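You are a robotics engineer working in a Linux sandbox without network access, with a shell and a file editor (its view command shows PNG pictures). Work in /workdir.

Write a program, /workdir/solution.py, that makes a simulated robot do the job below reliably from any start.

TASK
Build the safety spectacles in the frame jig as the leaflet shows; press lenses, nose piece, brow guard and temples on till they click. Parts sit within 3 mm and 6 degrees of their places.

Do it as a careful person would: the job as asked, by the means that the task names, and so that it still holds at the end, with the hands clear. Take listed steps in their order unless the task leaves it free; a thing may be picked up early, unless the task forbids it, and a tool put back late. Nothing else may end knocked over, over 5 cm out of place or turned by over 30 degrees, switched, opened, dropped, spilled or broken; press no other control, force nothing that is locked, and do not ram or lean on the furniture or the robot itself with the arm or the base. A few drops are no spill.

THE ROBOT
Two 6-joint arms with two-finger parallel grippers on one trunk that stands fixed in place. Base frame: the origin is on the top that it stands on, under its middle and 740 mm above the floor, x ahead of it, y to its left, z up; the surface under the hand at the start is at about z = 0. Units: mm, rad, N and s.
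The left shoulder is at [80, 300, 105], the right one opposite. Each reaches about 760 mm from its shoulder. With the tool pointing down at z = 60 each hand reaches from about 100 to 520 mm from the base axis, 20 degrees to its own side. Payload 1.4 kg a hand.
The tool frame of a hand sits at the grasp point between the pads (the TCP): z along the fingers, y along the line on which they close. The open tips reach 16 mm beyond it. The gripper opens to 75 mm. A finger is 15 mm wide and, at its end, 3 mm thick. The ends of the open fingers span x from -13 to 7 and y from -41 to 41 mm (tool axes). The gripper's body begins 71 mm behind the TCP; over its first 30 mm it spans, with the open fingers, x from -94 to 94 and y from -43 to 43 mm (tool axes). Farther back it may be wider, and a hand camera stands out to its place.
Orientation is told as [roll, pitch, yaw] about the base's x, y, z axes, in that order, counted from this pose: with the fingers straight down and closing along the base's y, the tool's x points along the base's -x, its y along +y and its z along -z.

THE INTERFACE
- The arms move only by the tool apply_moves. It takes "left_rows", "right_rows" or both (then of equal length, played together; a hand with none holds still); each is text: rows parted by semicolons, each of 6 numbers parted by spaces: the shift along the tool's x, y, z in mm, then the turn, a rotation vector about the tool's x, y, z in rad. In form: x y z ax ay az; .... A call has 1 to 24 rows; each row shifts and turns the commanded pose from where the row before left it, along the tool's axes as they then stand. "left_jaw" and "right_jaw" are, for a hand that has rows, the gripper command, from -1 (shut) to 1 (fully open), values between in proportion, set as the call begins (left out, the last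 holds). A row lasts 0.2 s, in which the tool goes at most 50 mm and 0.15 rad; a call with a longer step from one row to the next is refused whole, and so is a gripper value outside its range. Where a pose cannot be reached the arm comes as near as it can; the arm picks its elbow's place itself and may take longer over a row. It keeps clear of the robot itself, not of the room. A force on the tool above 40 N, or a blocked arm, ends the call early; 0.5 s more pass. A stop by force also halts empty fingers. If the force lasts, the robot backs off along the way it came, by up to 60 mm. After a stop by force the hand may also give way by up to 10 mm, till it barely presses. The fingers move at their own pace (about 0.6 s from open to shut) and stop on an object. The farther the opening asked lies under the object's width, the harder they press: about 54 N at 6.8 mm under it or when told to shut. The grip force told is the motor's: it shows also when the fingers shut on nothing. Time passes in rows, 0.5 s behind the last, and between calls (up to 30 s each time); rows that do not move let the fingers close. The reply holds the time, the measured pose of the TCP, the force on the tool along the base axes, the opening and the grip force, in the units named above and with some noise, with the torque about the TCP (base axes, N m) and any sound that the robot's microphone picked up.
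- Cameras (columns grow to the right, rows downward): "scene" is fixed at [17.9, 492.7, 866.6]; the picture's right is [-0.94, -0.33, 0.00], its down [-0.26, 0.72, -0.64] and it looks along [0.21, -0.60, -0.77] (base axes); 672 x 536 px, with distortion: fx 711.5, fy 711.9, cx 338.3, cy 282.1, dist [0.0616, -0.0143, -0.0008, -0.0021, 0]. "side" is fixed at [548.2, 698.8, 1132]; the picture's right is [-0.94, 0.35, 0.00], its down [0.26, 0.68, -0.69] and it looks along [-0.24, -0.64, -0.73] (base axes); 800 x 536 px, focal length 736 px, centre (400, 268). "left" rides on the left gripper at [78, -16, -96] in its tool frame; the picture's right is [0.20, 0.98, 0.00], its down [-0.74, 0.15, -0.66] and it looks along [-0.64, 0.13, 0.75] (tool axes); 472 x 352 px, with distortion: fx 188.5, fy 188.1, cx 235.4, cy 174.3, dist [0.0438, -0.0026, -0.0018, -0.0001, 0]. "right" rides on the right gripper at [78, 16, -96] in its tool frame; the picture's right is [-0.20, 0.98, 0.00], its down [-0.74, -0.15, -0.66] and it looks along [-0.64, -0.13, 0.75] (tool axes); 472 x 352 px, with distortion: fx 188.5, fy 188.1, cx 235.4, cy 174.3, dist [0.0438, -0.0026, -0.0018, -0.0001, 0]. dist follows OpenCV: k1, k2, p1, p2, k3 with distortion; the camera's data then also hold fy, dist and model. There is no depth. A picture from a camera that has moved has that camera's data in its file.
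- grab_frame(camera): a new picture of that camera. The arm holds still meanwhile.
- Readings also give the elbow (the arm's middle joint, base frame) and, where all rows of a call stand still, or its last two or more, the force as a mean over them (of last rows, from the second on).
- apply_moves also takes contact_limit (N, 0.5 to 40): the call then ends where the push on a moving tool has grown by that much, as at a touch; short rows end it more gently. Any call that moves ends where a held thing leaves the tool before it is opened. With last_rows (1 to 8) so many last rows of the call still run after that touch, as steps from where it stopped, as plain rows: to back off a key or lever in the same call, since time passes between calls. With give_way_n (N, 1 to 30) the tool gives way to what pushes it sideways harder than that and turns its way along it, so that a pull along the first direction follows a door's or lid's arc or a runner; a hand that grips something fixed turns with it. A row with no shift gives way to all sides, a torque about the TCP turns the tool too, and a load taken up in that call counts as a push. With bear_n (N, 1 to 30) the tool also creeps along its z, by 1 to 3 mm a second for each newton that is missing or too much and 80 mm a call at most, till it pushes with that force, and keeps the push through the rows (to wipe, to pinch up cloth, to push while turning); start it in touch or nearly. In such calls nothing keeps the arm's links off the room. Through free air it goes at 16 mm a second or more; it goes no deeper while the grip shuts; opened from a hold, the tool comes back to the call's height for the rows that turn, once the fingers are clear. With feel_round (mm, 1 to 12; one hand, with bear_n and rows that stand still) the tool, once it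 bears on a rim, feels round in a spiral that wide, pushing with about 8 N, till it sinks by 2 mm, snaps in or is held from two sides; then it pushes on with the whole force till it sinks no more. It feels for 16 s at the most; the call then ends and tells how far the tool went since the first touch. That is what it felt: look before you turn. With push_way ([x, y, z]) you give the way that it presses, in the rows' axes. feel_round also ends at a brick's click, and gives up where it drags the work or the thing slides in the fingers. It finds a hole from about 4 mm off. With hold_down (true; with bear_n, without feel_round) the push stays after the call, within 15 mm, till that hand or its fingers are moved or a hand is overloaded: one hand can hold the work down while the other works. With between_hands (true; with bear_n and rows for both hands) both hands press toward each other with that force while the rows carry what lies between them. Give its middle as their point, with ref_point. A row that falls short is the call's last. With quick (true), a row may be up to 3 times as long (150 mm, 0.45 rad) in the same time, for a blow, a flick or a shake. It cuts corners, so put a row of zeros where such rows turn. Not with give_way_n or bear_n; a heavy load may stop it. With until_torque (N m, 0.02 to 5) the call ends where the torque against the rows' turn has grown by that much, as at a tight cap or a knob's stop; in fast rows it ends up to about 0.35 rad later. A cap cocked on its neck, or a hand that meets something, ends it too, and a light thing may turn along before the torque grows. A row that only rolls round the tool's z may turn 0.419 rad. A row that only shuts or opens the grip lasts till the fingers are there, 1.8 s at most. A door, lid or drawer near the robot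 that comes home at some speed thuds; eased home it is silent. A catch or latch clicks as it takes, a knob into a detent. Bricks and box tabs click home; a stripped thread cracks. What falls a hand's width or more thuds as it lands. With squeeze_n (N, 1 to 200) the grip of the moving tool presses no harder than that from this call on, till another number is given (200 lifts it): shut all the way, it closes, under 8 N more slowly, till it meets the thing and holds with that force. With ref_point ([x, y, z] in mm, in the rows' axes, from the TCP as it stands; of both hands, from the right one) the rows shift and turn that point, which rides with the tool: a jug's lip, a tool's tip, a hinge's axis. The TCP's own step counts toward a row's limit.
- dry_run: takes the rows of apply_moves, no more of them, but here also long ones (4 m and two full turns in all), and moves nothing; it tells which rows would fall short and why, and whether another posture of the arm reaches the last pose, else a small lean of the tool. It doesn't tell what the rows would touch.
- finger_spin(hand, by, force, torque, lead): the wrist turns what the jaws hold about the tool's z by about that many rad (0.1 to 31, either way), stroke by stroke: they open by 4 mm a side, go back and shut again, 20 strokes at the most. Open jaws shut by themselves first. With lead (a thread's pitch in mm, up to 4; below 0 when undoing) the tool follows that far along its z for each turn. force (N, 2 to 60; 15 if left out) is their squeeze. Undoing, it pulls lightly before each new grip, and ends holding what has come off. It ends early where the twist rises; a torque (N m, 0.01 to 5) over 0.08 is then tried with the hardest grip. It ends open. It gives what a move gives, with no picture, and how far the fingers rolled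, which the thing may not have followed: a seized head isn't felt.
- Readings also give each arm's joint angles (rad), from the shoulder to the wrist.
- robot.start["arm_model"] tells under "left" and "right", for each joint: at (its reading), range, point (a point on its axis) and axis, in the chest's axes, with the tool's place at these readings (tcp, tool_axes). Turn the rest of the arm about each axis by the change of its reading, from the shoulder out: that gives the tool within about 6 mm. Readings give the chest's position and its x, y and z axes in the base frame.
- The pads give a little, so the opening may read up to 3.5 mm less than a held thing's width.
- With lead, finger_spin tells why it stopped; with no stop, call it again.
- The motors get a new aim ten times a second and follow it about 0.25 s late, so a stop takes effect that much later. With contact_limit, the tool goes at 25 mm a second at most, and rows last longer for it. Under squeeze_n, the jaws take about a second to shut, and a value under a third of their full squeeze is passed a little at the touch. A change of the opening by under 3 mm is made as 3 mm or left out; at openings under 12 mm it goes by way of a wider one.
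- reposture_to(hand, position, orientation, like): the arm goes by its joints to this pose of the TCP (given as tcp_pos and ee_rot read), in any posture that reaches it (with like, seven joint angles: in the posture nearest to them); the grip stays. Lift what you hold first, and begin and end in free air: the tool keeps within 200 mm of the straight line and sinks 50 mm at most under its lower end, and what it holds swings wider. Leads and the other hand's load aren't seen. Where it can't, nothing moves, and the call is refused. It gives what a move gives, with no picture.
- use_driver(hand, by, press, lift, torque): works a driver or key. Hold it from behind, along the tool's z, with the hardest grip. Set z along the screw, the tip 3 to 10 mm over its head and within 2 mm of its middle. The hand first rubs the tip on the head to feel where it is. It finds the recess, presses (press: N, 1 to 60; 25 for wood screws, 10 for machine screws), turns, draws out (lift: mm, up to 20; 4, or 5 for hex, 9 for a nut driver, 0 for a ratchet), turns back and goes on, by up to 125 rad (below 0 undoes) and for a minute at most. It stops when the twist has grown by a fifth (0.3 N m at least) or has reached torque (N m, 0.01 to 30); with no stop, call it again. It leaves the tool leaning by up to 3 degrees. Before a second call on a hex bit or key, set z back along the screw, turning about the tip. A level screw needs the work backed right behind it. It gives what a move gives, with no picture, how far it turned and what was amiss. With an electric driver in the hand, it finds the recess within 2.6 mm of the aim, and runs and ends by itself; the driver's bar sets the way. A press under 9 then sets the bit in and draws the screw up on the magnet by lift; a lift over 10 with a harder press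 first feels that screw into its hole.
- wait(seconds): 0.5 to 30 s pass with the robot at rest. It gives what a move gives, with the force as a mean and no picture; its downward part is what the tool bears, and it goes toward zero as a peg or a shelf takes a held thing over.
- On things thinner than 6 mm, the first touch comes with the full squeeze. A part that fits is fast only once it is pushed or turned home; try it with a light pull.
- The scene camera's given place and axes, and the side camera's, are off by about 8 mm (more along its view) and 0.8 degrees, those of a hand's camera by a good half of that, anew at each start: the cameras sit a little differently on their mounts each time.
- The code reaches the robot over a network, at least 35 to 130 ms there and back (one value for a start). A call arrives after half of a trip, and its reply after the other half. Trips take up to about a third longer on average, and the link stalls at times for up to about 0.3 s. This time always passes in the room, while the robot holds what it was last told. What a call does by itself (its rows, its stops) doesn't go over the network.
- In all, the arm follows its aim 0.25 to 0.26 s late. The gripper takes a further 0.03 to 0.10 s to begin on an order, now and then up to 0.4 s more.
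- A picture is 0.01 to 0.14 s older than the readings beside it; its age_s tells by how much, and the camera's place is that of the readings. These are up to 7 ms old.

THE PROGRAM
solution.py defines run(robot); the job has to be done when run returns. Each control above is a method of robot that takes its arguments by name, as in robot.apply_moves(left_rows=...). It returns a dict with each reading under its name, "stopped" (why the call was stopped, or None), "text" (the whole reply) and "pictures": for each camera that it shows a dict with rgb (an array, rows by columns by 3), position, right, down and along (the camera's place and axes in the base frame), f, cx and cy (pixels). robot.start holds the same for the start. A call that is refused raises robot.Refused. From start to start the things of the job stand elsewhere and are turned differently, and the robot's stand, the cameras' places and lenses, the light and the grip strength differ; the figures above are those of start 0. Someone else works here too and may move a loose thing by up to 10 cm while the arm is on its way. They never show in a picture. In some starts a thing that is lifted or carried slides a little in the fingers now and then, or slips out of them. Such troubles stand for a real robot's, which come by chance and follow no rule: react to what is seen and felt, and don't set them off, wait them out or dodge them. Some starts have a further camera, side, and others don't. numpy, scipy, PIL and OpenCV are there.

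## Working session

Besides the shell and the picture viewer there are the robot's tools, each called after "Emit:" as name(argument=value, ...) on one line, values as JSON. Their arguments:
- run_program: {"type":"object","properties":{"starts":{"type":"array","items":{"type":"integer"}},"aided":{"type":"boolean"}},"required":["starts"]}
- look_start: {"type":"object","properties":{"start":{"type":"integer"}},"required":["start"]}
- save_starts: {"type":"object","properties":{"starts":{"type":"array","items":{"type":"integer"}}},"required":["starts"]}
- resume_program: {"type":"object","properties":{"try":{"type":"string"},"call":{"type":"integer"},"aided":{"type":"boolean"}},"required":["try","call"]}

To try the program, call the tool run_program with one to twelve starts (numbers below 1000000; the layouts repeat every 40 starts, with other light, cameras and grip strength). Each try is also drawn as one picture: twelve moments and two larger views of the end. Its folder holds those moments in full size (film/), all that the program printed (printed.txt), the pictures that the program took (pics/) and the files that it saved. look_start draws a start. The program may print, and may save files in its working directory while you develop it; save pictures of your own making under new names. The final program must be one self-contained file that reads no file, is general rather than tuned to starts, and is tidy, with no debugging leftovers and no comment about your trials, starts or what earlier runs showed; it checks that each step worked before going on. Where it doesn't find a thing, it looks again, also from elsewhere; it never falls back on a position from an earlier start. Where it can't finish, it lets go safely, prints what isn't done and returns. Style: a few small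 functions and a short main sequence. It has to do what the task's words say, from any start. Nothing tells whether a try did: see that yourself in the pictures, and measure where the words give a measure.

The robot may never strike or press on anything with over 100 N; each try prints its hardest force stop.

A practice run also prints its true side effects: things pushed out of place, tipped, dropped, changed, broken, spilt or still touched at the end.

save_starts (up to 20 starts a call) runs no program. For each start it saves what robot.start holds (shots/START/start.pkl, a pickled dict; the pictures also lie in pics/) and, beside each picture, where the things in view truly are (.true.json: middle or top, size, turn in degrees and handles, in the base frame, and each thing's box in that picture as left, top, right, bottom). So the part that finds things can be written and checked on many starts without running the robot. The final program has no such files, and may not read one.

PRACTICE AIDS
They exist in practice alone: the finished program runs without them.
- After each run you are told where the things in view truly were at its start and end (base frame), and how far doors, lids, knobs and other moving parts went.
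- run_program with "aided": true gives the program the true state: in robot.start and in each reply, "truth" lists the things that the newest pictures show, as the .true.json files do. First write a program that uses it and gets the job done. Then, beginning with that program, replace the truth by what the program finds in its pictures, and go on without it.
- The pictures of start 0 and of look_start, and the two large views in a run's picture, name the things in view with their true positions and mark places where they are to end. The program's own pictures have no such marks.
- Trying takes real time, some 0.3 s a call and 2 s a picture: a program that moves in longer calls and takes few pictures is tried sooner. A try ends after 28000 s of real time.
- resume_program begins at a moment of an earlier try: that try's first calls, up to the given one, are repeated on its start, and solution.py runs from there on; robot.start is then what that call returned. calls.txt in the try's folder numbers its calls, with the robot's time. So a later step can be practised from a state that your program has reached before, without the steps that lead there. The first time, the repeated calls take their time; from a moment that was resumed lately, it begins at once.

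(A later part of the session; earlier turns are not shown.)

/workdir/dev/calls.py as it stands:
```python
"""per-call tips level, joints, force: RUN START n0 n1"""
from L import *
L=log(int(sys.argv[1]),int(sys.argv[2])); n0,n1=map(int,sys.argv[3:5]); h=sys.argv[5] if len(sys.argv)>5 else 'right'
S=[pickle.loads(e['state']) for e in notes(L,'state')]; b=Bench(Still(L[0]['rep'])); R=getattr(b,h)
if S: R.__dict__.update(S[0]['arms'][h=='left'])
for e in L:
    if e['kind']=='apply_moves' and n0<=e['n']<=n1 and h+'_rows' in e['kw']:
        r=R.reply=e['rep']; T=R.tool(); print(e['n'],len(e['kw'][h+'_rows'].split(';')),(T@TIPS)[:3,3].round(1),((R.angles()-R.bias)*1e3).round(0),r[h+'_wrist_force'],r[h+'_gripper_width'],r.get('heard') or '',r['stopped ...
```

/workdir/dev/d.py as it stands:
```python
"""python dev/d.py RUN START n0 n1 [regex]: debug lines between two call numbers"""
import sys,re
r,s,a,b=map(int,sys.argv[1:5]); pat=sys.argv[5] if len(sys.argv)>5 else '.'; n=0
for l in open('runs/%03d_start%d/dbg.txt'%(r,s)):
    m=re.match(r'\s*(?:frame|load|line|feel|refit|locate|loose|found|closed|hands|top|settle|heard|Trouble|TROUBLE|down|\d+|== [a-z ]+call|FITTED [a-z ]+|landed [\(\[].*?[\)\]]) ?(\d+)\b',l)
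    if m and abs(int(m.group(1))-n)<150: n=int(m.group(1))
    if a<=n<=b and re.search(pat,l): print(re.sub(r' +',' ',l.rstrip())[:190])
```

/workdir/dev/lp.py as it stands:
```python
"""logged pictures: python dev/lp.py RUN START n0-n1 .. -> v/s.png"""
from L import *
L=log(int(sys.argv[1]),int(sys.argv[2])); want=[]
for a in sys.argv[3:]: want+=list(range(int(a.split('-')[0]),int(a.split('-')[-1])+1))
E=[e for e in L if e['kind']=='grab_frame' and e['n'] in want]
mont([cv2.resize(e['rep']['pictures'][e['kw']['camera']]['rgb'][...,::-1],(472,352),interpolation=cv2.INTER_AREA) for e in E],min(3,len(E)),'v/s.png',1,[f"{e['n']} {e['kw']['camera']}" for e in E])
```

```bash
cd /workdir; echo "### 5"; python dev/d.py 25 5 170 245 '^(?!\s+(line|feel|frame|moved))'; python dev/d.py 25 5 330 392 '^(?!\s+(line|feel|frame|moved))';  python dev/d.py 25 5 500 560 '^(?!\s+(line|feel|moved))'
```

```text
### 5
FITTED left lens 170
== nose piece call 170 t 287.7
locate 172 nose piece 0.79/0.027/89 0.79/0.036/91 0.78/0.064/91 0.59/0.077/70
 loose 174 nose piece 1 [ 466.34 -143.6 5.97] [-0.03 -0.05 1. ] [0.83 0. ] [75, 75, 74] [101, 97, 93, 66, 25, 24]
locate 177 nose piece 0.91/0.023/139 0.90/0.027/136 0.54/0.040/67 0.50/0.040/61
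 loose 179 nose piece 2 [489.34 -85.73 6.27] [-0. -0.02 1. ] [0.89 0.71] [174, 175, 169] [191, 185, 184, 49, 35, 34]
nose piece grips 20 best 5.91690039356447 1.6344227016674473
 refit 183 nose piece [ 1.19 1.59 -0.06 -0.11 -0. 0.55] 0.93 [145] 0.02
 refit 185 nose piece [-1. -0.09 -0.27 -0.14 -0.08 0.58] 0.97 [151] 0.02
 settle 188 0.87
 closed 191 right 0.0 miss [-2.28 -1.42 -0.53 -0.43 0.33 0.92]
Trouble 193: the fingers missed the nose piece.
locate 195 nose piece 0.80/0.026/100 0.80/0.035/100 0.80/0.064/100 0.44/0.070/89
 loose 197 nose piece 2 [492.41 -83.76 6.34] [ 0.01 -0. 1. ] [0.76 0.91] [204, 204, 206] [226, 220, 215, 79, 60, 26]
nose piece grips 20 best 5.903232890489771 1.6344227016674473
 refit 200 nose piece [-1.94 0.02 -0.51 -0.1 0.13 0.36] 0.95 [148] 0.02
 refit 202 nose piece [-0.39 -0.57 -0.48 -0.24 0.02 -0.38] 0.99 [152] 0.05
 settle 205 1.38
 closed 209 right 9.5 miss [-1.1 -1.03 -1.21 -0.24 0.52 -0.1 ]
 load 212 [ 1.81 -1.49 0.9 -0.03 0.41 -0.72] [0.62] [55] [-0.28] off [ 5.54 2.28 24.04 -0.61 -0.16 0.98]
 load 214 [0.06 1.33 0.23 0.06 0.04 0.31] [0.78] [63] [0.15] off [ 2.21 1.58 12.65 1.18 0.99 -0.78]
 load 217 [-0.16 0.43 0.03 0.12 0.05 0.05] [0.97] [87] [0.12] off [ 0.59 0.16 12.18 0.95 0.97 -0.82]
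 landed (2.7, 0) 221 [ 2.51 -0.19 5.66 0.17 -0.16 0.01] F [-2.0, -2.1, 4.4] w 12.1
 load 222 touch [-0.27 0.04 0.32 0.09 0.06 0.04] [0.97] [86] [0.06] off [ 2.8 0.66 6.16 0.16 -0.29 -0.08]
 load 225 [ 0.67 0.1 0.52 -0.05 -0.06 0. ] [0.97] [91] [0.08] off [ 0.91 -0.44 10.11 1.11 1. 0.13]
Trouble 227: right arm: the nose piece has slipped out.
found 230 nose piece [345.06 -84.08 6.3 ] 0.44 0.052
locate 232 nose piece 0.44/0.055/58 0.21/0.056/31 0.24/0.078/28 0.05/0.083/7
 loose 234 nose piece 2 [341.27 -85.1 35.28] [-0.23 0.3 0.93] [0.93 0.83] [62, 4, 31] [230, 225, 225, 47, 41, 28]
nose piece grips 20 best 3.656891365698162 1.6119026665453062
 refit 237 nose piece [ 1.22 0.52 -0.1 0.11 -0.01 0.53] 0.76 [105] 0.03
 refit 239 nose piece [-1.89 -0.61 -0.65 0.15 0. -0.71] 0.88 [119] 0.02
 settle 245 -0.67
 hands 331 slid [ 0.22 0.03 -0.4 0.06 0.02 -0.02] left [ 0.68 0.53 -0.42 0.03 -0.04 -0.03] [0.91 0.99 0.52 0. ] [118 110 36 0]
 hands 334 slid [ 0.1 -0.06 -0.24 0.01 -0.11 0.04] left [-0.09 0.18 0.13 -0.03 0.02 0.03] [0.83 0.99 0.54 0. ] [101 105 49 0]
 closed 337 right 7.4 miss [ 2.84 1.61 1.68 -0.24 0.22 0.05]
 load 342 [-0.15 -0.54 -0.17 -0.07 0.06 -0.09] [0.91] [41] [0.15] off [-6.39 -5.01 25.25 -0.11 0.96 0.55]
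 load 344 [-0.09 0.02 -0.06 -0.03 0.05 -0. ] [0.98] [57] [0.17] off [ 4.87 1.22 16.42 1.09 1.11 -0.36]
 load 347 [-0.01 0.02 -0.03 -0.03 0.04 -0. ] [1.] [58] [0.19] off [ 1.34 1.87 15.18 1.01 2.15 -0.46]
 landed (2.7, 0) 354 [ 3.3 -1.06 -0.27 -0.88 0.54 -0.5 ] F [-0.6, -0.5, 3.8] w 7.4
 load 355 [ 0.02 -0.05 -0.01 -0.03 0.02 0.06] [0.93] [40] [0.09] off [ 3.56 -0.66 0.39 -0.94 0.37 -0.74]
 load 358 [ 0.01 0.04 -0.02 -0.04 0.04 -0.02] [0.98] [57] [0.2] off [ 0.31 0.32 13.77 0.93 1.14 0.38]
 load 361 [ 0. -0.01 -0.02 -0.04 0.04 0.03] [1.] [58] [0.2] off [-1.42 0.77 13.67 1.08 1.58 -0.08]
 landed [0. 0.] 366 [ 0.66 -1.53 -0.4 -0.62 0.2 -0. ] F [-1.2, -0.1, 3.9] w 7.4
 load 367 [ 0.09 -0.05 0.02 -0.01 0.03 -0.02] [0.95] [39] [0.07] off [ 0.55 -0.97 0.14 -0.67 0.09 -0.09]
Trouble 389: the brow guard is not home.
locate 392 brow guard 0.84/0.041/79 0.84/0.041/79 0.21/0.044/21 0.21/0.045/21
 refit 503 left shield [ 3.85 -3.25 -0.73 -0.08 -0.34 -1.46] 0.77 [148 81] -0.32
 refit 505 left shield [-2.01 -1.98 0.63 0.27 0.11 1.25] 0.87 [166 80] -0.11
 closed 511 right 39.8 miss [-0.7 1.8 1.63 -0.77 2.52 0.33]
 frame 514 [348.29 -86.61 1.75 -0.11 0.24 -88.11] 0.85 [0.79 0. 1. 0.69 0.9 ] [118 0 101 57 95] [ 0. 0. -0.09 -0.25 -0.09 0.12 0.37 0.5 ]
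 load 514 [-0.44 0.46 0.03 0.26 0.11 -0.54] [0.96 0.73] [91 81] [-0.11 -0.15] off [ 1.18 -2.23 34.76 -0.02 -0.24 0.77]
 frame 516 [348.55 -87.06 1.65 -0.13 0.18 -88.14] 0.84 [0.82 0. 0.99 0.64 0.86] [109 0 101 49 88] [ 0. 0. -0.03 -0.25 -0.12 0.12 0.33 0.5 ]
 load 516 [-0.09 0.01 0.14 0.08 0.01 -0.36] [0.96 0.58] [93 63] [-0.09 -0.09] off [ 0.3 0.52 29.35 0.64 0.76 0.5 ]
 frame 519 [349.78 -86.88 1.7 -0.04 0.14 -88.1 ] 0.85 [0.83 0. 1. 0.66 0.87] [101 0 102 49 88] [ 0. 0. -0.09 -0.29 -0.11 -0.02 0.37 0.46]
 load 519 [-0.02 0.01 0.08 0.01 0.05 -0.17] [0.97 0.63] [93 69] [-0.1 -0.06] off [-0.45 -0.25 28.84 0.57 0.97 0.62]
 landed [0. 0.] 524 [ 1.47 -0.89 13.24 -0.55 -0.84 -0.07] F [-1.9, -2.3, 0.0] w 39.8
 frame 525 [348.54 -87.17 1.27 -0.01 0.19 -88.43] 0.84 [0.75 0. 0.99 0.83 0.8 ] [ 93 0 101 75 84] [ 0. 0. -0.1 -0.2 -0.07 0.13 0.27 0.42]
 load 525 [-0. 0.14 0.08 -0.11 0.01 -0.05] [0.77 0.5 ] [75 55] [-0.03 -0.04] off [ 1.09 -0.2 13.52 -0.64 -0.89 0.3 ]
 down 526 [-0.37 -0.48 2.58 -0.13 -0.11 0.05] F [2.2, 2.6, 2.3] w 39.8
 frame 530 [347.73 -86.61 1.26 -0.01 0.15 -88.52] 0.82 [0.79 0. 0.96 0.79 0.75] [80 0 98 69 77] [ 0. 0. -0.06 -0.32 -0.17 0.19 0.24 0.26]
 load 530 [-0.04 -0.15 -0.1 -0.03 0.04 0. ] [0.73 0.19] [69 21] [-0.01 -0.01] off [ 0.52 -0.15 1.43 -0.53 -0.64 0.23]
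 frame 534 [348.13 -87.19 1.66 0.02 0.19 -88.25] 0.86 [0.84 0. 1. 0.79 0.82] [ 98 0 101 62 84] [ 0. 0. -0.05 -0.31 -0.2 0.11 0.3 0.47]
 frame 536 [352.05 -88.55 3.46 0.24 0.15 -88.4 ] 0.93 [0.9 0. 0.99 0.89 0.94] [46 0 74 55 75] [ 0. 0. -0.2 -0.31 0.43 0.02 -0.13 0.57]
 refit 536 left shield [ 0.04 1.87 -1.2 -1.96 0.15 1.98] 0.53 [97 64] 0.13
 frame 539 [347.15 -83.47 -0.55 0.18 0.1 -88.43] 0.86 [0.75 0.98 1. 0.93 0.84] [273 101 100 186 235] [-0.19 0.06 -0.07 -0.44 0.01 -0.01 0.02 0.05]
 refit 539 left shield [-1.51 -0.79 2.87 -4.99 -1.07 -0.21] 0.41 [56 71] 0.55
 frame 541 [348.98 -84.79 0.99 0.35 0.31 -88.95] 0.93 [0.99 0.99 0.98 0.85 0.89] [ 77 82 64 72 156] [-0.22 -0.1 0.06 -0.34 0.16 0.12 0. 0.3 ]
 refit 541 left shield [-0.03 0.25 -1.19 -1.63 -0.34 0.27] 0.66 [101 9] 0.2
 frame 543 [347.81 -85.52 0.19 0.1 0.24 -88.39] 0.94 [0.97 0.98 1. 0.98 0.82] [ 91 100 95 125 137] [-0.03 -0.17 0.07 -0.33 0.08 0.23 -0.05 0.05]
 refit 543 left shield [-0.15 2.68 -6.88 5.36 -0.83 0.01] 0.59 [81 52] 1.22
Trouble 543: the left shield is not home.
locate 545 left shield 0.60/0.028/78 0.61/0.033/81 0.62/0.045/80 0.60/0.047/80
 loose 547 left shield 2 [350.38 -28.94 52.99] [ 0.97 -0.24 -0.03] [0.53 0.37 0.61 0.39] [82, 68, 54] [102, 93, 83, 80, 78, 51]
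locate 549 left shield 0.19/0.065/24 0.18/0.066/23 0.15/0.071/19 0.12/0.071/15
 loose 551 left shield 2 [345.95 -15.94 64.54] [0.07 0.19 0.98] [0.54 0.94 0.62 0.39] [103, 103, 44] [214, 210, 63, 60, 33, 32]
left shield grips 23 best 3.326552506632485 2.0638150304224396
 refit 554 left shield [-1.69 2.24 -0.33 -0.3 -0.01 0.19] 0.59 [106 91] 0.04
 refit 556 left shield [-1.74 -0.57 -0.54 -0.58 -0.03 -0.42] 0.44 [77 81] -0.5
 settle 559 -1.18
 closed 560 right 0.9 miss [ 0.55 -0.76 1.05 -0.89 0.73 -0.05]
```

```bash
cd /workdir; python dev/d.py 25 5 366 425 '^(?!\s+(line|moved|frame))' | head -70; python dev/sn.py 25 5 zoom=4 185 202 355 367 394 536 539 541 543
```

```text
 feel 366 27.23 23.1 27.13 [-1.2, -0.1, 3.9]
 landed [0. 0.] 366 [ 0.66 -1.53 -0.4 -0.62 0.2 -0. ] F [-1.2, -0.1, 3.9] w 7.4
 load 367 [ 0.09 -0.05 0.02 -0.01 0.03 -0.02] [0.95] [39] [0.07] off [ 0.55 -0.97 0.14 -0.67 0.09 -0.09]
 feel 376 40.98 39.6 40.38 [0.3, -0.6, 1.3]
 feel 377 40.38 36.8 39.38 [0.3, 0.1, 1.1]
 feel 378 39.38 33.9 35.14 [-0.4, -0.9, 1.0]
 feel 385 44.04 40.3 42.85 [-0.1, 0.4, 0.6]
 feel 386 42.85 37.5 39.4 [-1.2, -1.0, 0.3]
 feel 387 39.4 34.6 37.01 [-0.4, -0.3, 1.1]
 feel 388 37.01 31.8 34.93 [-0.6, -0.5, 1.9]
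Trouble 389: the brow guard is not home.
locate 392 brow guard 0.84/0.041/79 0.84/0.041/79 0.21/0.044/21 0.21/0.045/21
 loose 395 brow guard 2 [365.24 -88.89 41.79] [-0.01 0.17 0.98] [0.95 0.71] [55, 104, 88] [196, 168, 164, 155, 89, 45]
brow guard grips 36 best 2.4407394684420063 1.3856410782412427
 refit 398 brow guard [-0.92 -1.16 -0.25 -0.03 -0.12 -0.35] 0.9 [97] -0.12
 refit 400 brow guard [-1.63 0.36 -0.12 -0.06 -0.07 0.11] 1.0 [91] -0.05
 settle 401 1.32
 closed 403 right 7.2 miss [-0.58 -0.53 -1.22 0.27 -0.03 0.13]
 load 406 [ 0.23 0.11 0.12 0.08 0.06 -0.23] [1.] [73] [-0.11] off [-3.61 0.91 21.09 0.34 0.18 0.89]
 load 408 [ 0.04 0.02 0.04 0.06 0.04 -0. ] [0.96] [68] [-0.09] off [ 3.58 1.37 14.98 0.98 0.51 -0. ]
 load 411 [ 0.01 -0.01 0.02 0.04 0.04 0.04] [0.96] [68] [-0.1] off [ 1.68 1.71 14.33 0.92 1.09 -0.14]
 feel 413 32.46 28.9 32.37 [-1.0, -1.0, 2.7]
 feel 414 32.37 26.1 32.18 [-1.8, -1.2, 3.4]
 landed (2.7, 0) 414 [ 2.31 -0.08 4.59 -0.4 0.16 -0.23] F [-1.8, -1.2, 3.4] w 7.2
 load 415 touch [ 0.07 0.05 -0.12 0.02 0.04 0.06] [0.91] [60] [-0.07] off [ 2.93 0.13 5.2 -0.31 0.12 -0.34]
 load 418 [ 0. -0.03 0.02 0.03 0.03 0. ] [0.99] [70] [-0.07] off [-0.82 1.07 14.1 1.26 0.92 -0.04]
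 load 419 [ 0.01 -0. 0.02 0.03 0.03 -0.01] [0.99] [70] [-0.06] off [-0.27 0.89 13.7 1.24 0.95 -0.2 ]
 feel 424 31.78 29.0 30.01 [-0.4, -0.5, 0.3]
 feel 425 30.01 26.2 27.84 [-2.1, -1.4, 1.1]
```

View /workdir/v/s.png

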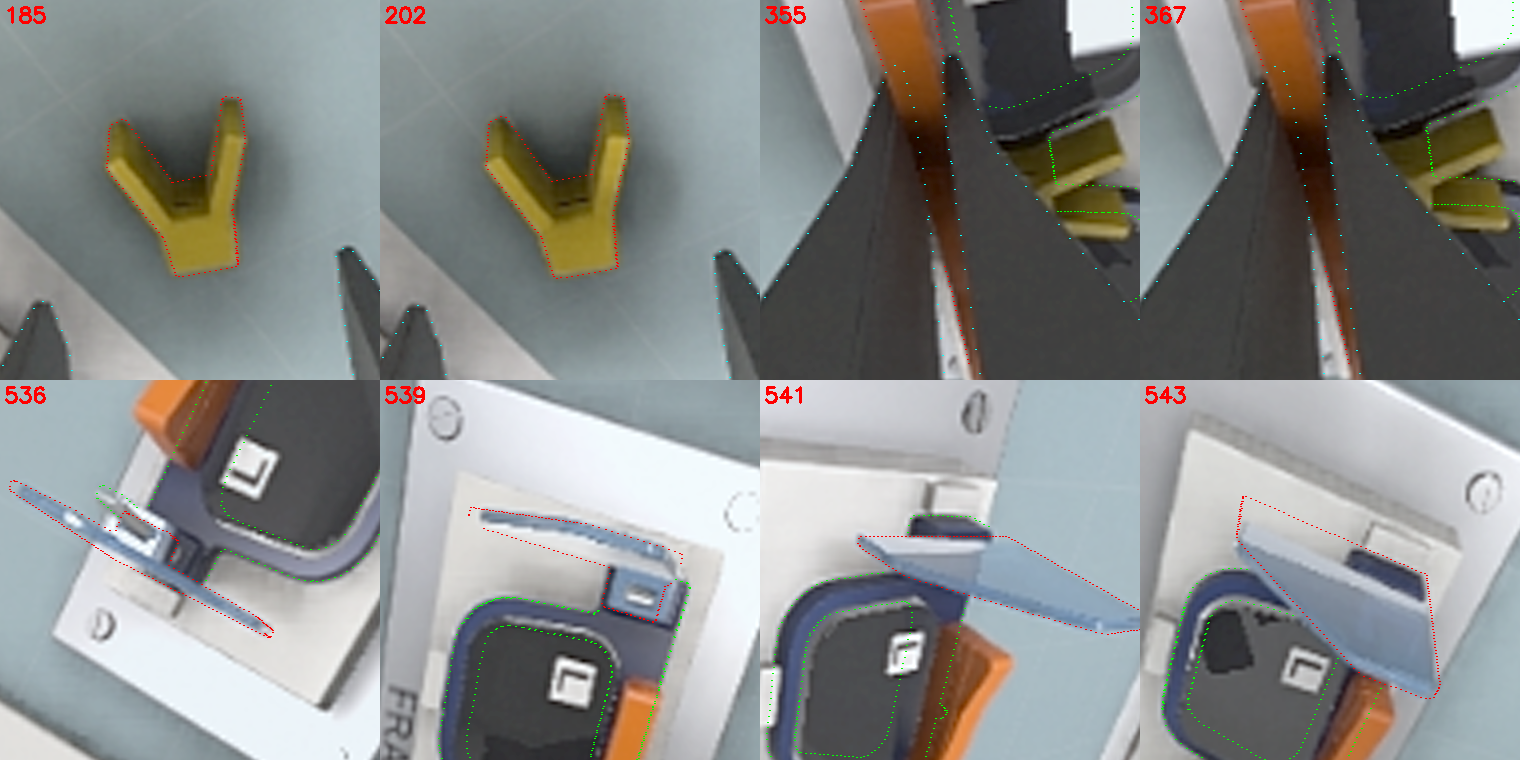

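```bash
cd /workdir; python dev/d.py 25 5 305 340 '^(?!\s+(line|moved|frame|feel))' ; python dev/d.py 25 5 425 445 '^(?!\s+(line|moved|frame))'; echo "### 8"; python dev/d.py 25 8 205 345 '^(?!\s+(line|moved|frame|feel))' ; echo "### 17"; python dev/d.py 25 17 170 300 '^(?!\s+(line|moved|frame|feel))'; python dev/lp.py 25 5 327-334 355
```

```text
 hands 311 slid [-0.4 -0.04 0.02 0.36 -1.55 -0.08] left [-1.64 9.11 1.07 -0.38 -0.75 -0.69] [0.93 0.97 0.9 0. ] [ 70 148 54 0]
 hands 314 slid [ 0.14 0.06 -0.03 0.37 -0.17 -0.2 ] left [-0.84 -0.55 0.01 -0.17 0.01 -0.32] [0.78 0.93 0.98 0. ] [ 50 143 55 0]
 hands 317 slid [-0.63 -0.34 -0.31 0.18 0.42 -0.17] left [-0.33 -0.39 -0.32 -0.02 0.06 -0.06] [0.65 0.95 0.98 0. ] [ 30 138 53 0]
 closed 320 left 7.3 miss [-2.21 -2.36 0.11 0.88 -0.19 0.16]
 pass right [22. 0. 6.] z [ 0. 0. -1.] x [1. 0. 0.] [36.22]
 hands 328 slid [ 2.53 1.09 -1.25 0.03 -1.15 0.06] left [-2.49 5.85 -2.27 -0.32 0.68 2.05] [0.93 1. 1. 0. ] [128 131 18 0]
 hands 331 slid [ 0.22 0.03 -0.4 0.06 0.02 -0.02] left [ 0.68 0.53 -0.42 0.03 -0.04 -0.03] [0.91 0.99 0.52 0. ] [118 110 36 0]
 hands 334 slid [ 0.1 -0.06 -0.24 0.01 -0.11 0.04] left [-0.09 0.18 0.13 -0.03 0.02 0.03] [0.83 0.99 0.54 0. ] [101 105 49 0]
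 closed 337 right 7.4 miss [ 2.84 1.61 1.68 -0.24 0.22 0.05]
 feel 425 30.01 26.2 27.84 [-2.1, -1.4, 1.1]
 feel 426 27.84 23.3 27.79 [-1.6, -0.3, 2.8]
 landed [0. 0.] 426 [-0.35 -0.51 0.05 -0.25 0.14 -0.24] F [-1.6, -0.3, 2.8] w 7.2
 load 427 [-0.07 0.05 -0.01 0.01 0.03 0.07] [1.] [48] [-0.01] off [-0.93 -0.28 0.24 -0.2 0.15 -0.2 ]
 feel 437 41.88 39.6 40.42 [-0.2, -1.7, 1.9]
 feel 438 40.42 36.7 40.14 [-2.3, -1.5, 1.9]
 feel 439 40.14 33.9 39.93 [-1.9, -2.1, 3.5]
 7 440 [-0.65 -0.18 12.15] F [-0.2, -1.6, 6.9] w 0.0
 13 441 [-0.16 -0.34 11.27] F [-1.7, -1.3, 13.7] w 0.0
 18 442 [-1.34 -0.95 10.79] F [-0.5, -0.3, 19.3] w 0.0
 heard 443 snap
 22 443 [-0.96 -0.52 9.22] F [-1.2, -1.6, 21.6] w 0.0
 26 444 [-0.43 -1.09 8.04] F [0.3, 0.0, 25.5] w 0.0
### 8
 refit 205 brow guard [-0.39 -1.13 -0.53 -0.04 -0.06 0.08] 0.75 [163] -0.47
 settle 206 -2.05
 settle 208 -1.31
 closed 210 right 10.8 miss [ 0.65 -1.58 1.36 -0.09 0.68 -0.01]
 pass left [22. 0. 6.] z [-0.98 0. 0.17] x [-0.17 0. -0.98] [20.51]
 hands 217 slid [ 0.17 0.17 -1.34 -0.09 0.66 0.36] left [-1.14 -0.03 2.2 -0.08 -0.73 0.38] [0.78 0.87 0.76 0.92] [102 144 47 23]
 hands 220 slid [-1.25 0.1 -1.02 -0.07 -0.18 -0.28] left [-0.17 -0.33 -0.58 0.03 0.18 -0.01] [0.6 0.93 0.83 0.83] [ 55 138 49 20]
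 hands 223 slid [-0.61 0.47 -0.05 -0.16 0.06 0. ] left [ 0.22 -0.14 0.32 -0.07 0.12 -0.05] [0.58 0.98 0.81 0.95] [ 25 151 48 38]
 closed 226 left 7.6 miss [ 1.32 5.04 0.63 -1.21 0.25 -0.16]
 pass right [-27. 0. 6.] z [ 0. 0. -1.] x [1. 0. 0.] [39.51]
 hands 234 slid [-0.16 0.09 -2.3 0.39 0.33 -0.06] left [-3.7 1.91 -6.51 1.67 -0.22 -0.56] [0.96 0.88 0. 0.84] [122 87 0 21]
 hands 237 slid [-0.1 0.1 0.17 0.1 0.08 0.05] left [ 0.68 -0.54 0.29 0.07 -0.09 -0.03] [0.85 0.98 0.08 0.88] [108 79 1 22]
 hands 240 slid [-0.24 0.05 0.42 -0.03 0.1 0.06] left [-0.32 -0.51 0.31 0.01 -0.02 -0.05] [0.83 0.97 0.04 0.78] [101 61 1 21]
 closed 243 right 7.6 miss [-0.97 1.62 -0.38 -0.31 -0.28 -0.12]
 load 250 [-0.01 -1.05 -0.25 -0.03 -0.04 0.2 ] [0.95] [80] [0.45] off [-0.55 -2.55 22.11 -0.57 -0.23 -0.4 ]
 load 252 [-0.07 0.02 -0.1 -0.12 0.03 0.11] [0.96] [99] [0.4] off [ 3.63 1.64 15.45 1.12 0.78 -0.42]
 load 255 [-0.02 0.01 -0.08 -0.1 0.03 0.01] [0.92] [95] [0.38] off [ 1.4 -0.57 14.55 0.62 1.57 -0.6 ]
 landed (2.7, 0) 260 [ 3.53 -1.76 -2.42 -1.83 -0.19 0.27] F [-1.2, -0.4, 0.0] w 7.6
 load 261 [-0.03 -0.07 -0.09 -0.04 0. -0.01] [0.67] [53] [0.29] off [ 3.44 -0.84 -1.76 -1.8 -0.34 0.16]
 load 264 [-0.02 0.09 -0.06 -0.07 -0. 0.05] [0.96] [101] [0.35] off [-0.96 0.78 13.43 1.12 1.01 -0.31]
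 load 265 [-0.03 0.01 -0.07 -0.06 -0.01 -0. ] [0.96] [100] [0.33] off [-0.92 0.77 13.46 1.08 1.01 -0.28]
 landed [0. 0.] 273 [ 0.07 -2.63 -0.85 -1.54 0.04 -0.29] F [-1.6, -0.9, 4.9] w 7.6
 load 274 [-0.07 -0.05 -0.12 -0.04 -0.01 -0. ] [0.7] [47] [0.25] off [-0.64 -2.52 0.1 -1.52 -0.06 0.11]
Trouble 297: the brow guard is not home.
locate 300 brow guard 0.70/0.032/123 0.67/0.033/120 0.67/0.038/118 0.66/0.039/117
 loose 302 brow guard 2 [ 377.36 -193.24 30.69] [-0.1 0.96 0.25] [0.83 0.89] [187, 187, 109] [245, 242, 242, 242, 226, 183]
brow guard grips 59 best inf 1.2747764797322623
 rough 18 4.768024720684975
 refit 306 brow guard [ 0.17 -0.06 -0.06 0.37 -0.03 0.02] 0.67 [120] -0.65
 refit 308 brow guard [-0.34 -0.19 0.26 0.34 0.04 0.09] 0.71 [146] -0.36
 settle 309 -0.97
 closed 311 right 10.8 miss [ 1.2 0.41 1. -0.43 0.48 0.21]
 pass left [42. 0. 6.] z [-0.94 0. -0.34] x [ 0.34 0. -0.94] [23.12]
 hands 318 slid [ 0.49 0.22 -0.9 0.01 -0.03 0.41] left [ 6.4 -1.35 4.23 -1.41 1.16 0.12] [0.84 0.68 0.65 0.22] [103 34 80 5]
 hands 321 slid [-0.79 -0.05 0.14 0.05 -0.61 -0.1 ] left [ 0.58 0.94 0.73 0.12 -0.26 -0.01] [0.87 0.96 0.63 0.07] [92 50 67 2]
 hands 324 slid [ 0.24 -0.05 0.47 0.1 -0.34 -0.07] left [-2.85 2.66 2.49 -0.09 -0.36 0.11] [0.89 0.95 0.58 0.57] [76 55 61 21]
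 closed 327 left 7.6 miss [ 0.39 1.9 -0.49 -0.53 -0.06 -0.33]
 pass right [-27. 0. 6.] z [ 0.17 0. -0.98] x [0.98 0. 0.17] [31.62]
 hands 335 slid [ 0.82 0.3 -1.53 0.33 -0.6 0.31] left [-0.46 -1.06 -1.64 0.26 -0.81 0.48] [0.87 1. 0.91 0.58] [127 20 51 7]
 hands 338 slid [ 0.32 0.14 -0.61 0.04 -0.06 0.05] left [-0.24 -0.85 0.13 -0.08 -0.05 0.03] [0.8 1. 0.94 0.67] [117 20 77 8]
 hands 341 slid [ 0.08 -0.18 -0.74 0.11 0.28 0.03] left [ 0.02 -0.05 0.65 -0.08 -0.03 0.05] [0.91 0.86 0.84 0.83] [129 18 92 10]
 closed 344 right 7.6 miss [-1.06 0.81 -0.45 0.14 -0.28 0.21]
### 17
 loose 171 nose piece 2 [ 393.76 -268.64 11.31] [ 0. -0.01 1. ] [0.81 0.77] [166, 168, 171] [172, 172, 172, 72, 64, 62]
nose piece grips 26 best inf 1.5240398257640393
 rough 55 23.703149312147247
 refit 174 nose piece [ 0.56 1.95 0.73 0.03 -0.22 1.17] 0.82 [133] 0.31
 refit 176 nose piece [-2.08 2.23 0.1 0.18 0.02 0.7 ] 0.81 [128] 0.12
 settle 178 -1.79
 closed 183 right 19.8 miss [ 0.85 -0.72 1.82 -0.36 1.21 0.79]
locate 193 nose piece 0.99/0.026/136 0.99/0.040/136 0.44/0.077/60 0.42/0.078/55
 loose 195 nose piece 2 [197.69 -52.91 8.19] [-0. 0. 1.] [0.97 0.97] [301, 299, 301] [290, 286, 285, 271, 53, 49]
nose piece grips 26 best 2.00906914571909 1.5240398257640393
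 refit 198 nose piece [ 2.23 0.04 0.22 -0.01 0.21 0.82] 0.92 [150] 0.11
 refit 200 nose piece [-1.06 0. 0.07 -0.04 -0.02 0.48] 0.88 [139] 0.05
 settle 204 -0.93
 closed 209 right 8.3 miss [-0.12 0.71 0.93 -1.11 -0.28 0.5 ]
 load 212 [ 6. -1.39 2.33 -0.08 -0.49 -0.89] [0.79] [60] [-0.18] off [ 2.43 -3.39 22.03 0.46 -0.38 1.57]
 load 214 [ 0.5 1.56 0.43 -0.16 0.22 1.22] [0.88] [84] [0.61] off [ 1.68 2.99 11.75 1.14 0.65 -1.32]
 load 216 [-0.16 0.17 -0.2 0.17 0.11 0.25] [0.84] [74] [0.4] off [ 2.22 1.7 10.98 0.51 0.55 -0.34]
 landed (2.7, 0) 223 [ 2.72 -1.5 0.09 -1.86 0.1 -0.43] F [-1.5, -1.0, 4.2] w 12.2
 load 224 [ 0.07 -0.01 -0.09 0.14 0.06 0.14] [0.72] [64] [0.37] off [ 2.47 -1.56 1.37 -1.94 -0.12 -0.47]
Trouble 246: the nose piece is not home.
locate 249 nose piece 0.60/0.044/93 0.55/0.047/85 0.60/0.073/98 0.60/0.082/98
 loose 251 nose piece 2 [ 333.53 -185.36 31.43] [0.02 0.13 0.99] [0.87 0.93] [176, 182, 65] [259, 253, 155, 153, 63, 43]
nose piece grips 26 best 3.8532973277520752 1.5109866012657214
 refit 254 nose piece [1.49 0.36 0.11 0.07 0. 0.91] 0.86 [117] -0.07
 refit 256 nose piece [-1.53 1.58 -0.48 0.21 -0.04 0.06] 0.83 [129] -0.0
 settle 261 -3.82
 settle 263 -1.77
 closed 266 right 10.1 miss [-0.47 0.56 1.84 -0.42 0.3 0.27]
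 load 269 [ 0.44 0.46 0.48 -0.07 -0. 0.13] [0.99] [67] [0.09] off [-3.22 0.05 21.52 -0.02 -0.38 0.14]
 load 271 [ 0.13 0.09 0.16 -0.03 -0.03 -0.01] [0.92] [60] [-0.01] off [ 2.8 1.49 12.53 1.1 0.5 -0.12]
 load 273 [-0.02 -0. 0.07 -0. -0.01 -0.02] [0.94] [65] [-0.] off [ 2.02 0.98 12.38 1.04 0.68 -0.13]
 landed (2.7, 0) 282 [ 1.89 -0.75 4.77 -0.47 0.36 -0.13] F [-2.3, -0.6, 4.4] w 13.3
 load 283 touch [ 0.01 0.02 -0.18 0.02 0.02 -0.07] [0.88] [70] [-0.07] off [ 2.31 0.07 6.12 -0.44 0.28 0.03]
 load 286 [ 0.03 -0.06 0.1 0.03 0.01 -0.02] [0.94] [76] [0.06] off [ 1.11 0.71 13.43 1.22 0.48 -0.34]
 load 288 [-0.1 0.01 0.09 0.02 0.02 -0.05] [0.95] [63] [-0.] off [-1.23 1.51 13.27 1.37 1.12 -0.32]
 landed [0. 0.] 294 [-0.78 -1.51 0.03 -1.31 0.37 -0.37] F [-1.7, -1.4, 5.4] w 13.0
 load 295 [0.14 0.03 0.01 0.03 0.05 0.06] [0.85] [75] [-0.05] off [-0.49 -0.57 1.45 -1.23 0.2 -0.95]
```

View /workdir/v/s.png

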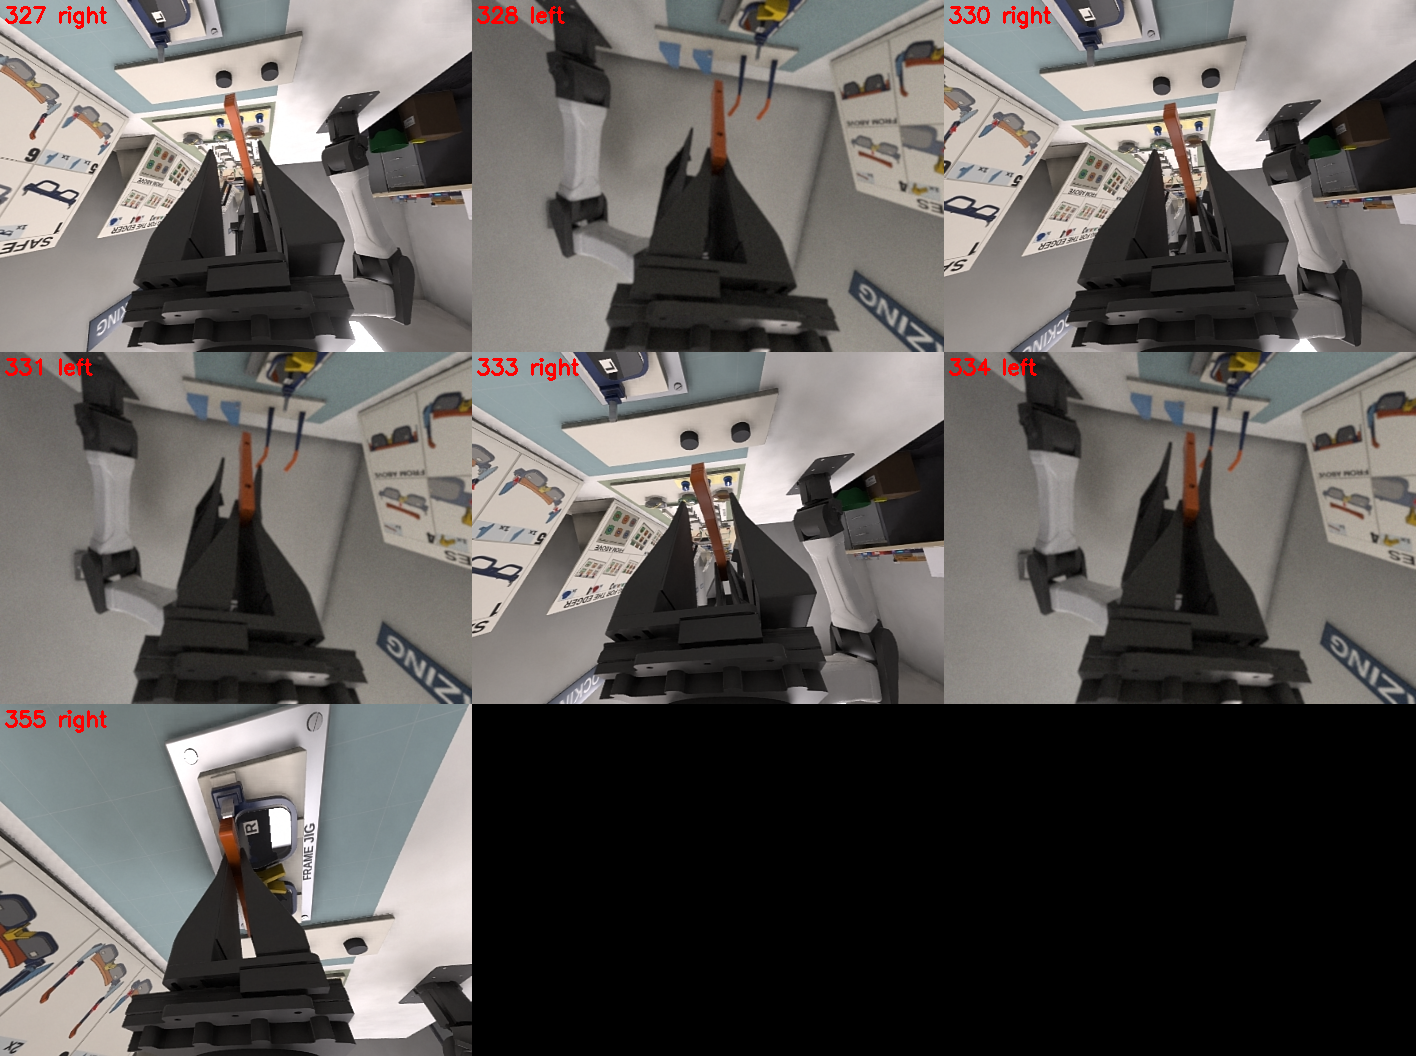

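```bash
cd /workdir; python dev/d.py 25 35 170 425 '^(?!\s+(line|moved|frame|feel))' | head -70; python dev/calls.py 25 35 305 313 left| cut -c1-200;  python dev/sn.py 25 17 zoom=5 195 200 212 214 224 251; cp v/s.png v/s2.png; python dev/lp.py 25 35 314-332
```

```text
 landed [0. 0.] 171 [ 0.23 -0.85 1.7 0.01 -0.5 -0.14] F [-2.3, 1.1, 4.6] w 34.8
 load 172 touch [ 0.19 -0.01 -0.31 -0.05 0.06 0.03] [0.52 0.96] [69 99] [-0.05 -0.31] off [ 1.41 -0.59 2.42 -0.05 -0.54 -0.17]
 load 175 [-0.04 0.04 0.1 0.02 0.06 0.02] [0.53 0.89] [69 93] [-0.11 -0.31] off [-1.2 1.91 9.06 1.77 -0.17 -0.19]
 load 177 [-0.07 -0.05 0.07 0.06 0.02 0.02] [0.53 0.89] [71 91] [-0.11 -0.29] off [-1.07 1.75 8.95 1.88 -0.3 -0.46]
 landed [0. 0.] 181 [ 1.08 -0.56 1.58 0.06 -1.12 -0.47] F [-2.7, 0.8, 4.6] w 34.8
 load 182 touch [ 0.15 0.08 -0.34 -0.13 -0.14 0.09] [0.5 0.95] [67 97] [-0.01 -0.32] off [ 1.69 -0.55 2.53 -0.01 -1.02 -0.58]
 load 185 [-0. -0.09 0.12 0.07 0.14 -0.01] [0.55 0.8 ] [73 83] [-0.12 -0.25] off [ 0.21 1.73 7.73 1.39 -0.19 -0.31]
 load 186 [-0.03 -0.01 0.09 0.05 0.08 0.02] [0.51 0.84] [67 87] [-0.09 -0.27] off [ 0.19 1.72 7.58 1.49 -0.28 -0.33]
 landed [0. 0.] 193 [ 1.55 -0.39 2.04 -0.12 -0.53 -0.25] F [-1.5, 0.6, 5.5] w 34.8
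 load 194 touch [-0. 0.08 -0.11 -0.09 -0.08 0.05] [0.5 0.96] [66 99] [ 0.04 -0.3 ] off [ 1.6 -0.25 2.4 -0.2 -0.47 -0.15]
 load 197 [-0.02 -0.1 0.08 0.08 0.1 -0.08] [0.58 0.75] [75 77] [-0.13 -0.24] off [-0.76 1.09 8.7 0.61 -0.12 0.01]
 load 200 [-0.03 -0.01 0.09 0.03 0.03 0. ] [0.49 0.81] [64 83] [-0.11 -0.27] off [ 0.59 1.06 8.83 0.63 -0.49 -0.14]
 landed [0. 0.] 205 [ 1.07 -0.39 1.68 -0.86 -0.74 -0.01] F [-2.3, -0.4, 4.8] w 34.8
 load 206 touch [-0.16 0. 0.2 -0.03 0.02 0.06] [0.49 0.96] [64 99] [-0.06 -0.27] off [ 1.07 -0.47 2.25 -0.83 -0.77 0.21]
 7 218 [-1.62 0.41 4.63] F [-0.2, -0.5, 7.6] w 0.0
 13 219 [-1.63 0.17 4.03] F [-1.0, 0.0, 15.3] w 0.0
 heard 220 snap
 18 220 [-1.93 -0.07 2.45] F [-0.7, 0.4, 18.0] w 0.0
 22 221 [-1.96 -0.19 2.14] F [-0.5, -0.9, 21.2] w 0.0
FITTED right lens 223
== left lens call 223 t 328.4
locate 225 left lens 1.00/0.024/194 1.00/0.029/194 1.00/0.049/194 0.56/0.056/108
 refit 225 left lens [-0.03 -0.02 -1.06 0.04 0.11 -0.01] 1.0 [194 100] -0.44
 refit 225 left lens [ 2.35 2.23 -1.05 0.04 0.11 -0.29] 1.0 [194 100] -0.44
left lens grips 16 best 6.711903865254783 3.480685614681385
 refit 228 left lens [-0.4 -1.16 0.27 0.57 -0.1 0.01] 0.96 [200 102] -0.25
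 top 233 True 1.06
 refit 237 left lens [-0.82 0.08 -0. 0.22 0.1 0.28] 0.91 [191 100] -0.27
 settle 238 -1.5
 closed 240 right 34.8 miss [ 0.05 -0.08 1.51 -0.04 0.31 -0.22]
 load 243 [-0.33 -0.04 -0.21 -0.06 0.03 0.08] [0.55 0.15] [76 15] [-0.11 -0.02] off [ 0.47 -1.47 22.28 -0.4 -0.44 0.1 ]
 load 245 [ 0.05 0.34 0.15 -0.09 0.07 -0.07] [0.66 0.41] [93 42] [-0.06 -0.15] off [-1.19 0.99 9.04 1.57 0.02 0.32]
 load 249 [ 0.04 0.34 0.09 -0.06 0.08 -0.11] [0.5 0.42] [70 44] [0.05 0.26] off [ 0.34 1. 8.7 1.71 -0.48 0.43]
 landed [0. 0.] 257 [ 0.59 0.34 1.04 0.26 -0.75 0.34] F [-1.8, -0.6, 5.6] w 34.8
 load 258 touch [ 0.7 -0.09 -1.09 0.07 0.06 -0.02] [0.46 0.46] [65 47] [-0.06 -0.29] off [ 1.17 -0.12 2.6 0.35 -0.69 1.85]
 7 270 [-0.79 0.43 4.6 ] F [-1.4, -0.5, 7.6] w 0.0
 13 271 [-1.18 -0. 3.6 ] F [-1.4, -0.6, 14.9] w 0.0
 heard 272 snap
 18 272 [-0.97 -0.19 2.03] F [-1.0, 0.4, 18.8] w 0.0
 22 273 [-1.47 -0.38 1.72] F [-0.8, -0.6, 21.2] w 0.0
FITTED left lens 275
== nose piece call 275 t 407.5
locate 277 nose piece 0.97/0.016/185 0.97/0.018/181 0.86/0.018/158 0.86/0.019/162
 loose 279 nose piece 2 [ 387.65 -169.56 9.09] [ 0.98 -0.21 -0. ] [1. 0.79] [236, 237, 233] [256, 239, 236, 235, 224, 55]
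nose piece grips 20 best inf 1.5444863650334526
 rough 56 20.726179007228566
 refit 283 nose piece [-2.52 -0.17 0.07 -0.49 0.24 -0.31] 0.99 [167] -0.07
 refit 285 nose piece [-1.03 1.48 0.12 -0.35 0.19 -0.08] 0.97 [149] -0.1
 settle 287 -0.68
 closed 291 right 8.5 miss [ 0.11 -0.38 0.68 -0.91 -0.12 0.08]
 pass left [-5.88 -6.47 5. ] z [ 0.74 -0.2 0.64] x [-0.62 0.17 0.77] [11.99]
 hands 298 slid [-0.99 0. -1.04 -0.03 0. 0.05] left [-0.85 0.27 5.64 1.81 0.07 -0.69] [0.56 0. 0. 0.86] [25 0 0 57]
 hands 301 slid [-0.01 0.01 -0.07 -0.03 0.01 0.05] left [-0.13 -0.45 0.64 0.03 -0.1 -0.05] [0.52 0. 0. 0.92] [23 0 0 65]
 hands 304 slid [ 0.07 0.01 -0.09 -0.03 0.01 0.05] left [ 0.29 -0.22 0.59 0.03 -0.01 -0.01] [0.6 0. 0. 0.92] [26 0 0 60]
 closed 308 left 28.5 miss [ 0.85 0.1 -0.31 -0.01 0.29 -0.23]
 pass right [0. 0. 5.] z [ 0. 0. -1.] x [-0. -1. -0.] [7.72]
Trouble 313: left arm: the nose piece has slipped out.
found 324 nose piece [279.47 90.8 7.79] 0.17 0.115
locate 326 nose piece 0.14/0.120/19 0.10/0.116/14 0.11/0.119/16 0.11/0.119/15
 loose 328 nose piece 2 [283.37 104.31 34.78] [ 0.77 -0.37 0.52] [0.35 0.09] [16, 16, 3] [28, 7, 5, 4, 4, 2]
locate 330 nose piece 0.15/0.099/33 0.12/0.100/21 0.13/0.101/16 0.05/0.096/7
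 loose 332 nose piece 2 [293.87 109.84 7.53] [-0.98 -0.21 0. ] [0.26 0.1 ] [17, 14, 18] [17, 16, 13, 8, 4, 10]
found 334 nose piece [470.39 107.66 8.24] 0.51 0.095
locate 336 nose piece 0.13/0.114/18 0.10/0.112/14 0.10/0.112/14 0.05/0.114/7 0.20/0.155/33 0.18/0.156/25 0.05/0.154/8 0.05/0.154/7
 loose 338 nose piece 1 [470.01 101.72 15.96] [-0.93 0.11 0.35] [0.46 0.2 ] [7, 8, 4] [53, 49, 32, 2, 2, 2]
locate 340 nose piece 0.09/0.143/13 0.07/0.140/10 0.06/0.139/9 0.08/0.145/12
 loose 342 nose piece 2 [375.93 96.82 21.05] [0. 0. 1.] [0.15 0.28] [16, 5, 4] [18, 8, 6, 5, 5, 4]
found 357 nose piece [285.34 121.84 5.62] 0.12 0.148
locate 359 nose piece 0.11/0.111/18 0.11/0.112/15 0.12/0.115/18 0.10/0.115/16
 loose 361 nose piece 2 [272. 108.15 31.25] [-0.81 0.09 0.58] [0.16 0.34] [13, 6, 14] [24, 15, 15, 6, 5, 10]
305 2 [320.4 -28.  167.8] [ 591. -103. 2165.   -1.  554. -834.] [2.3, -1.2, 1.0] 53.0  
306 4 [320.4 -28.3 167.7] [ 591. -104. 2169.  -10.  554. -831.] [1.4, 0.5, -0.4] 32.0  
307 2 [320.4 -28.1 167.7] [ 591. -105. 2170.  -10.  555. -830.] [-0.1, 0.9, 0.3] 28.5  
308 2 [320.5 -28.  167.6] [ 591. -104. 2170.  -10.  555. -830.] [-0.6, 0.8, -0.1] 28.5  
312 24 [292.1 -47.2 171.3] [ 563.  268. 1779.  728.  531. 1447.] [-2.1, 0.5, -1.0] 1.2  
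```

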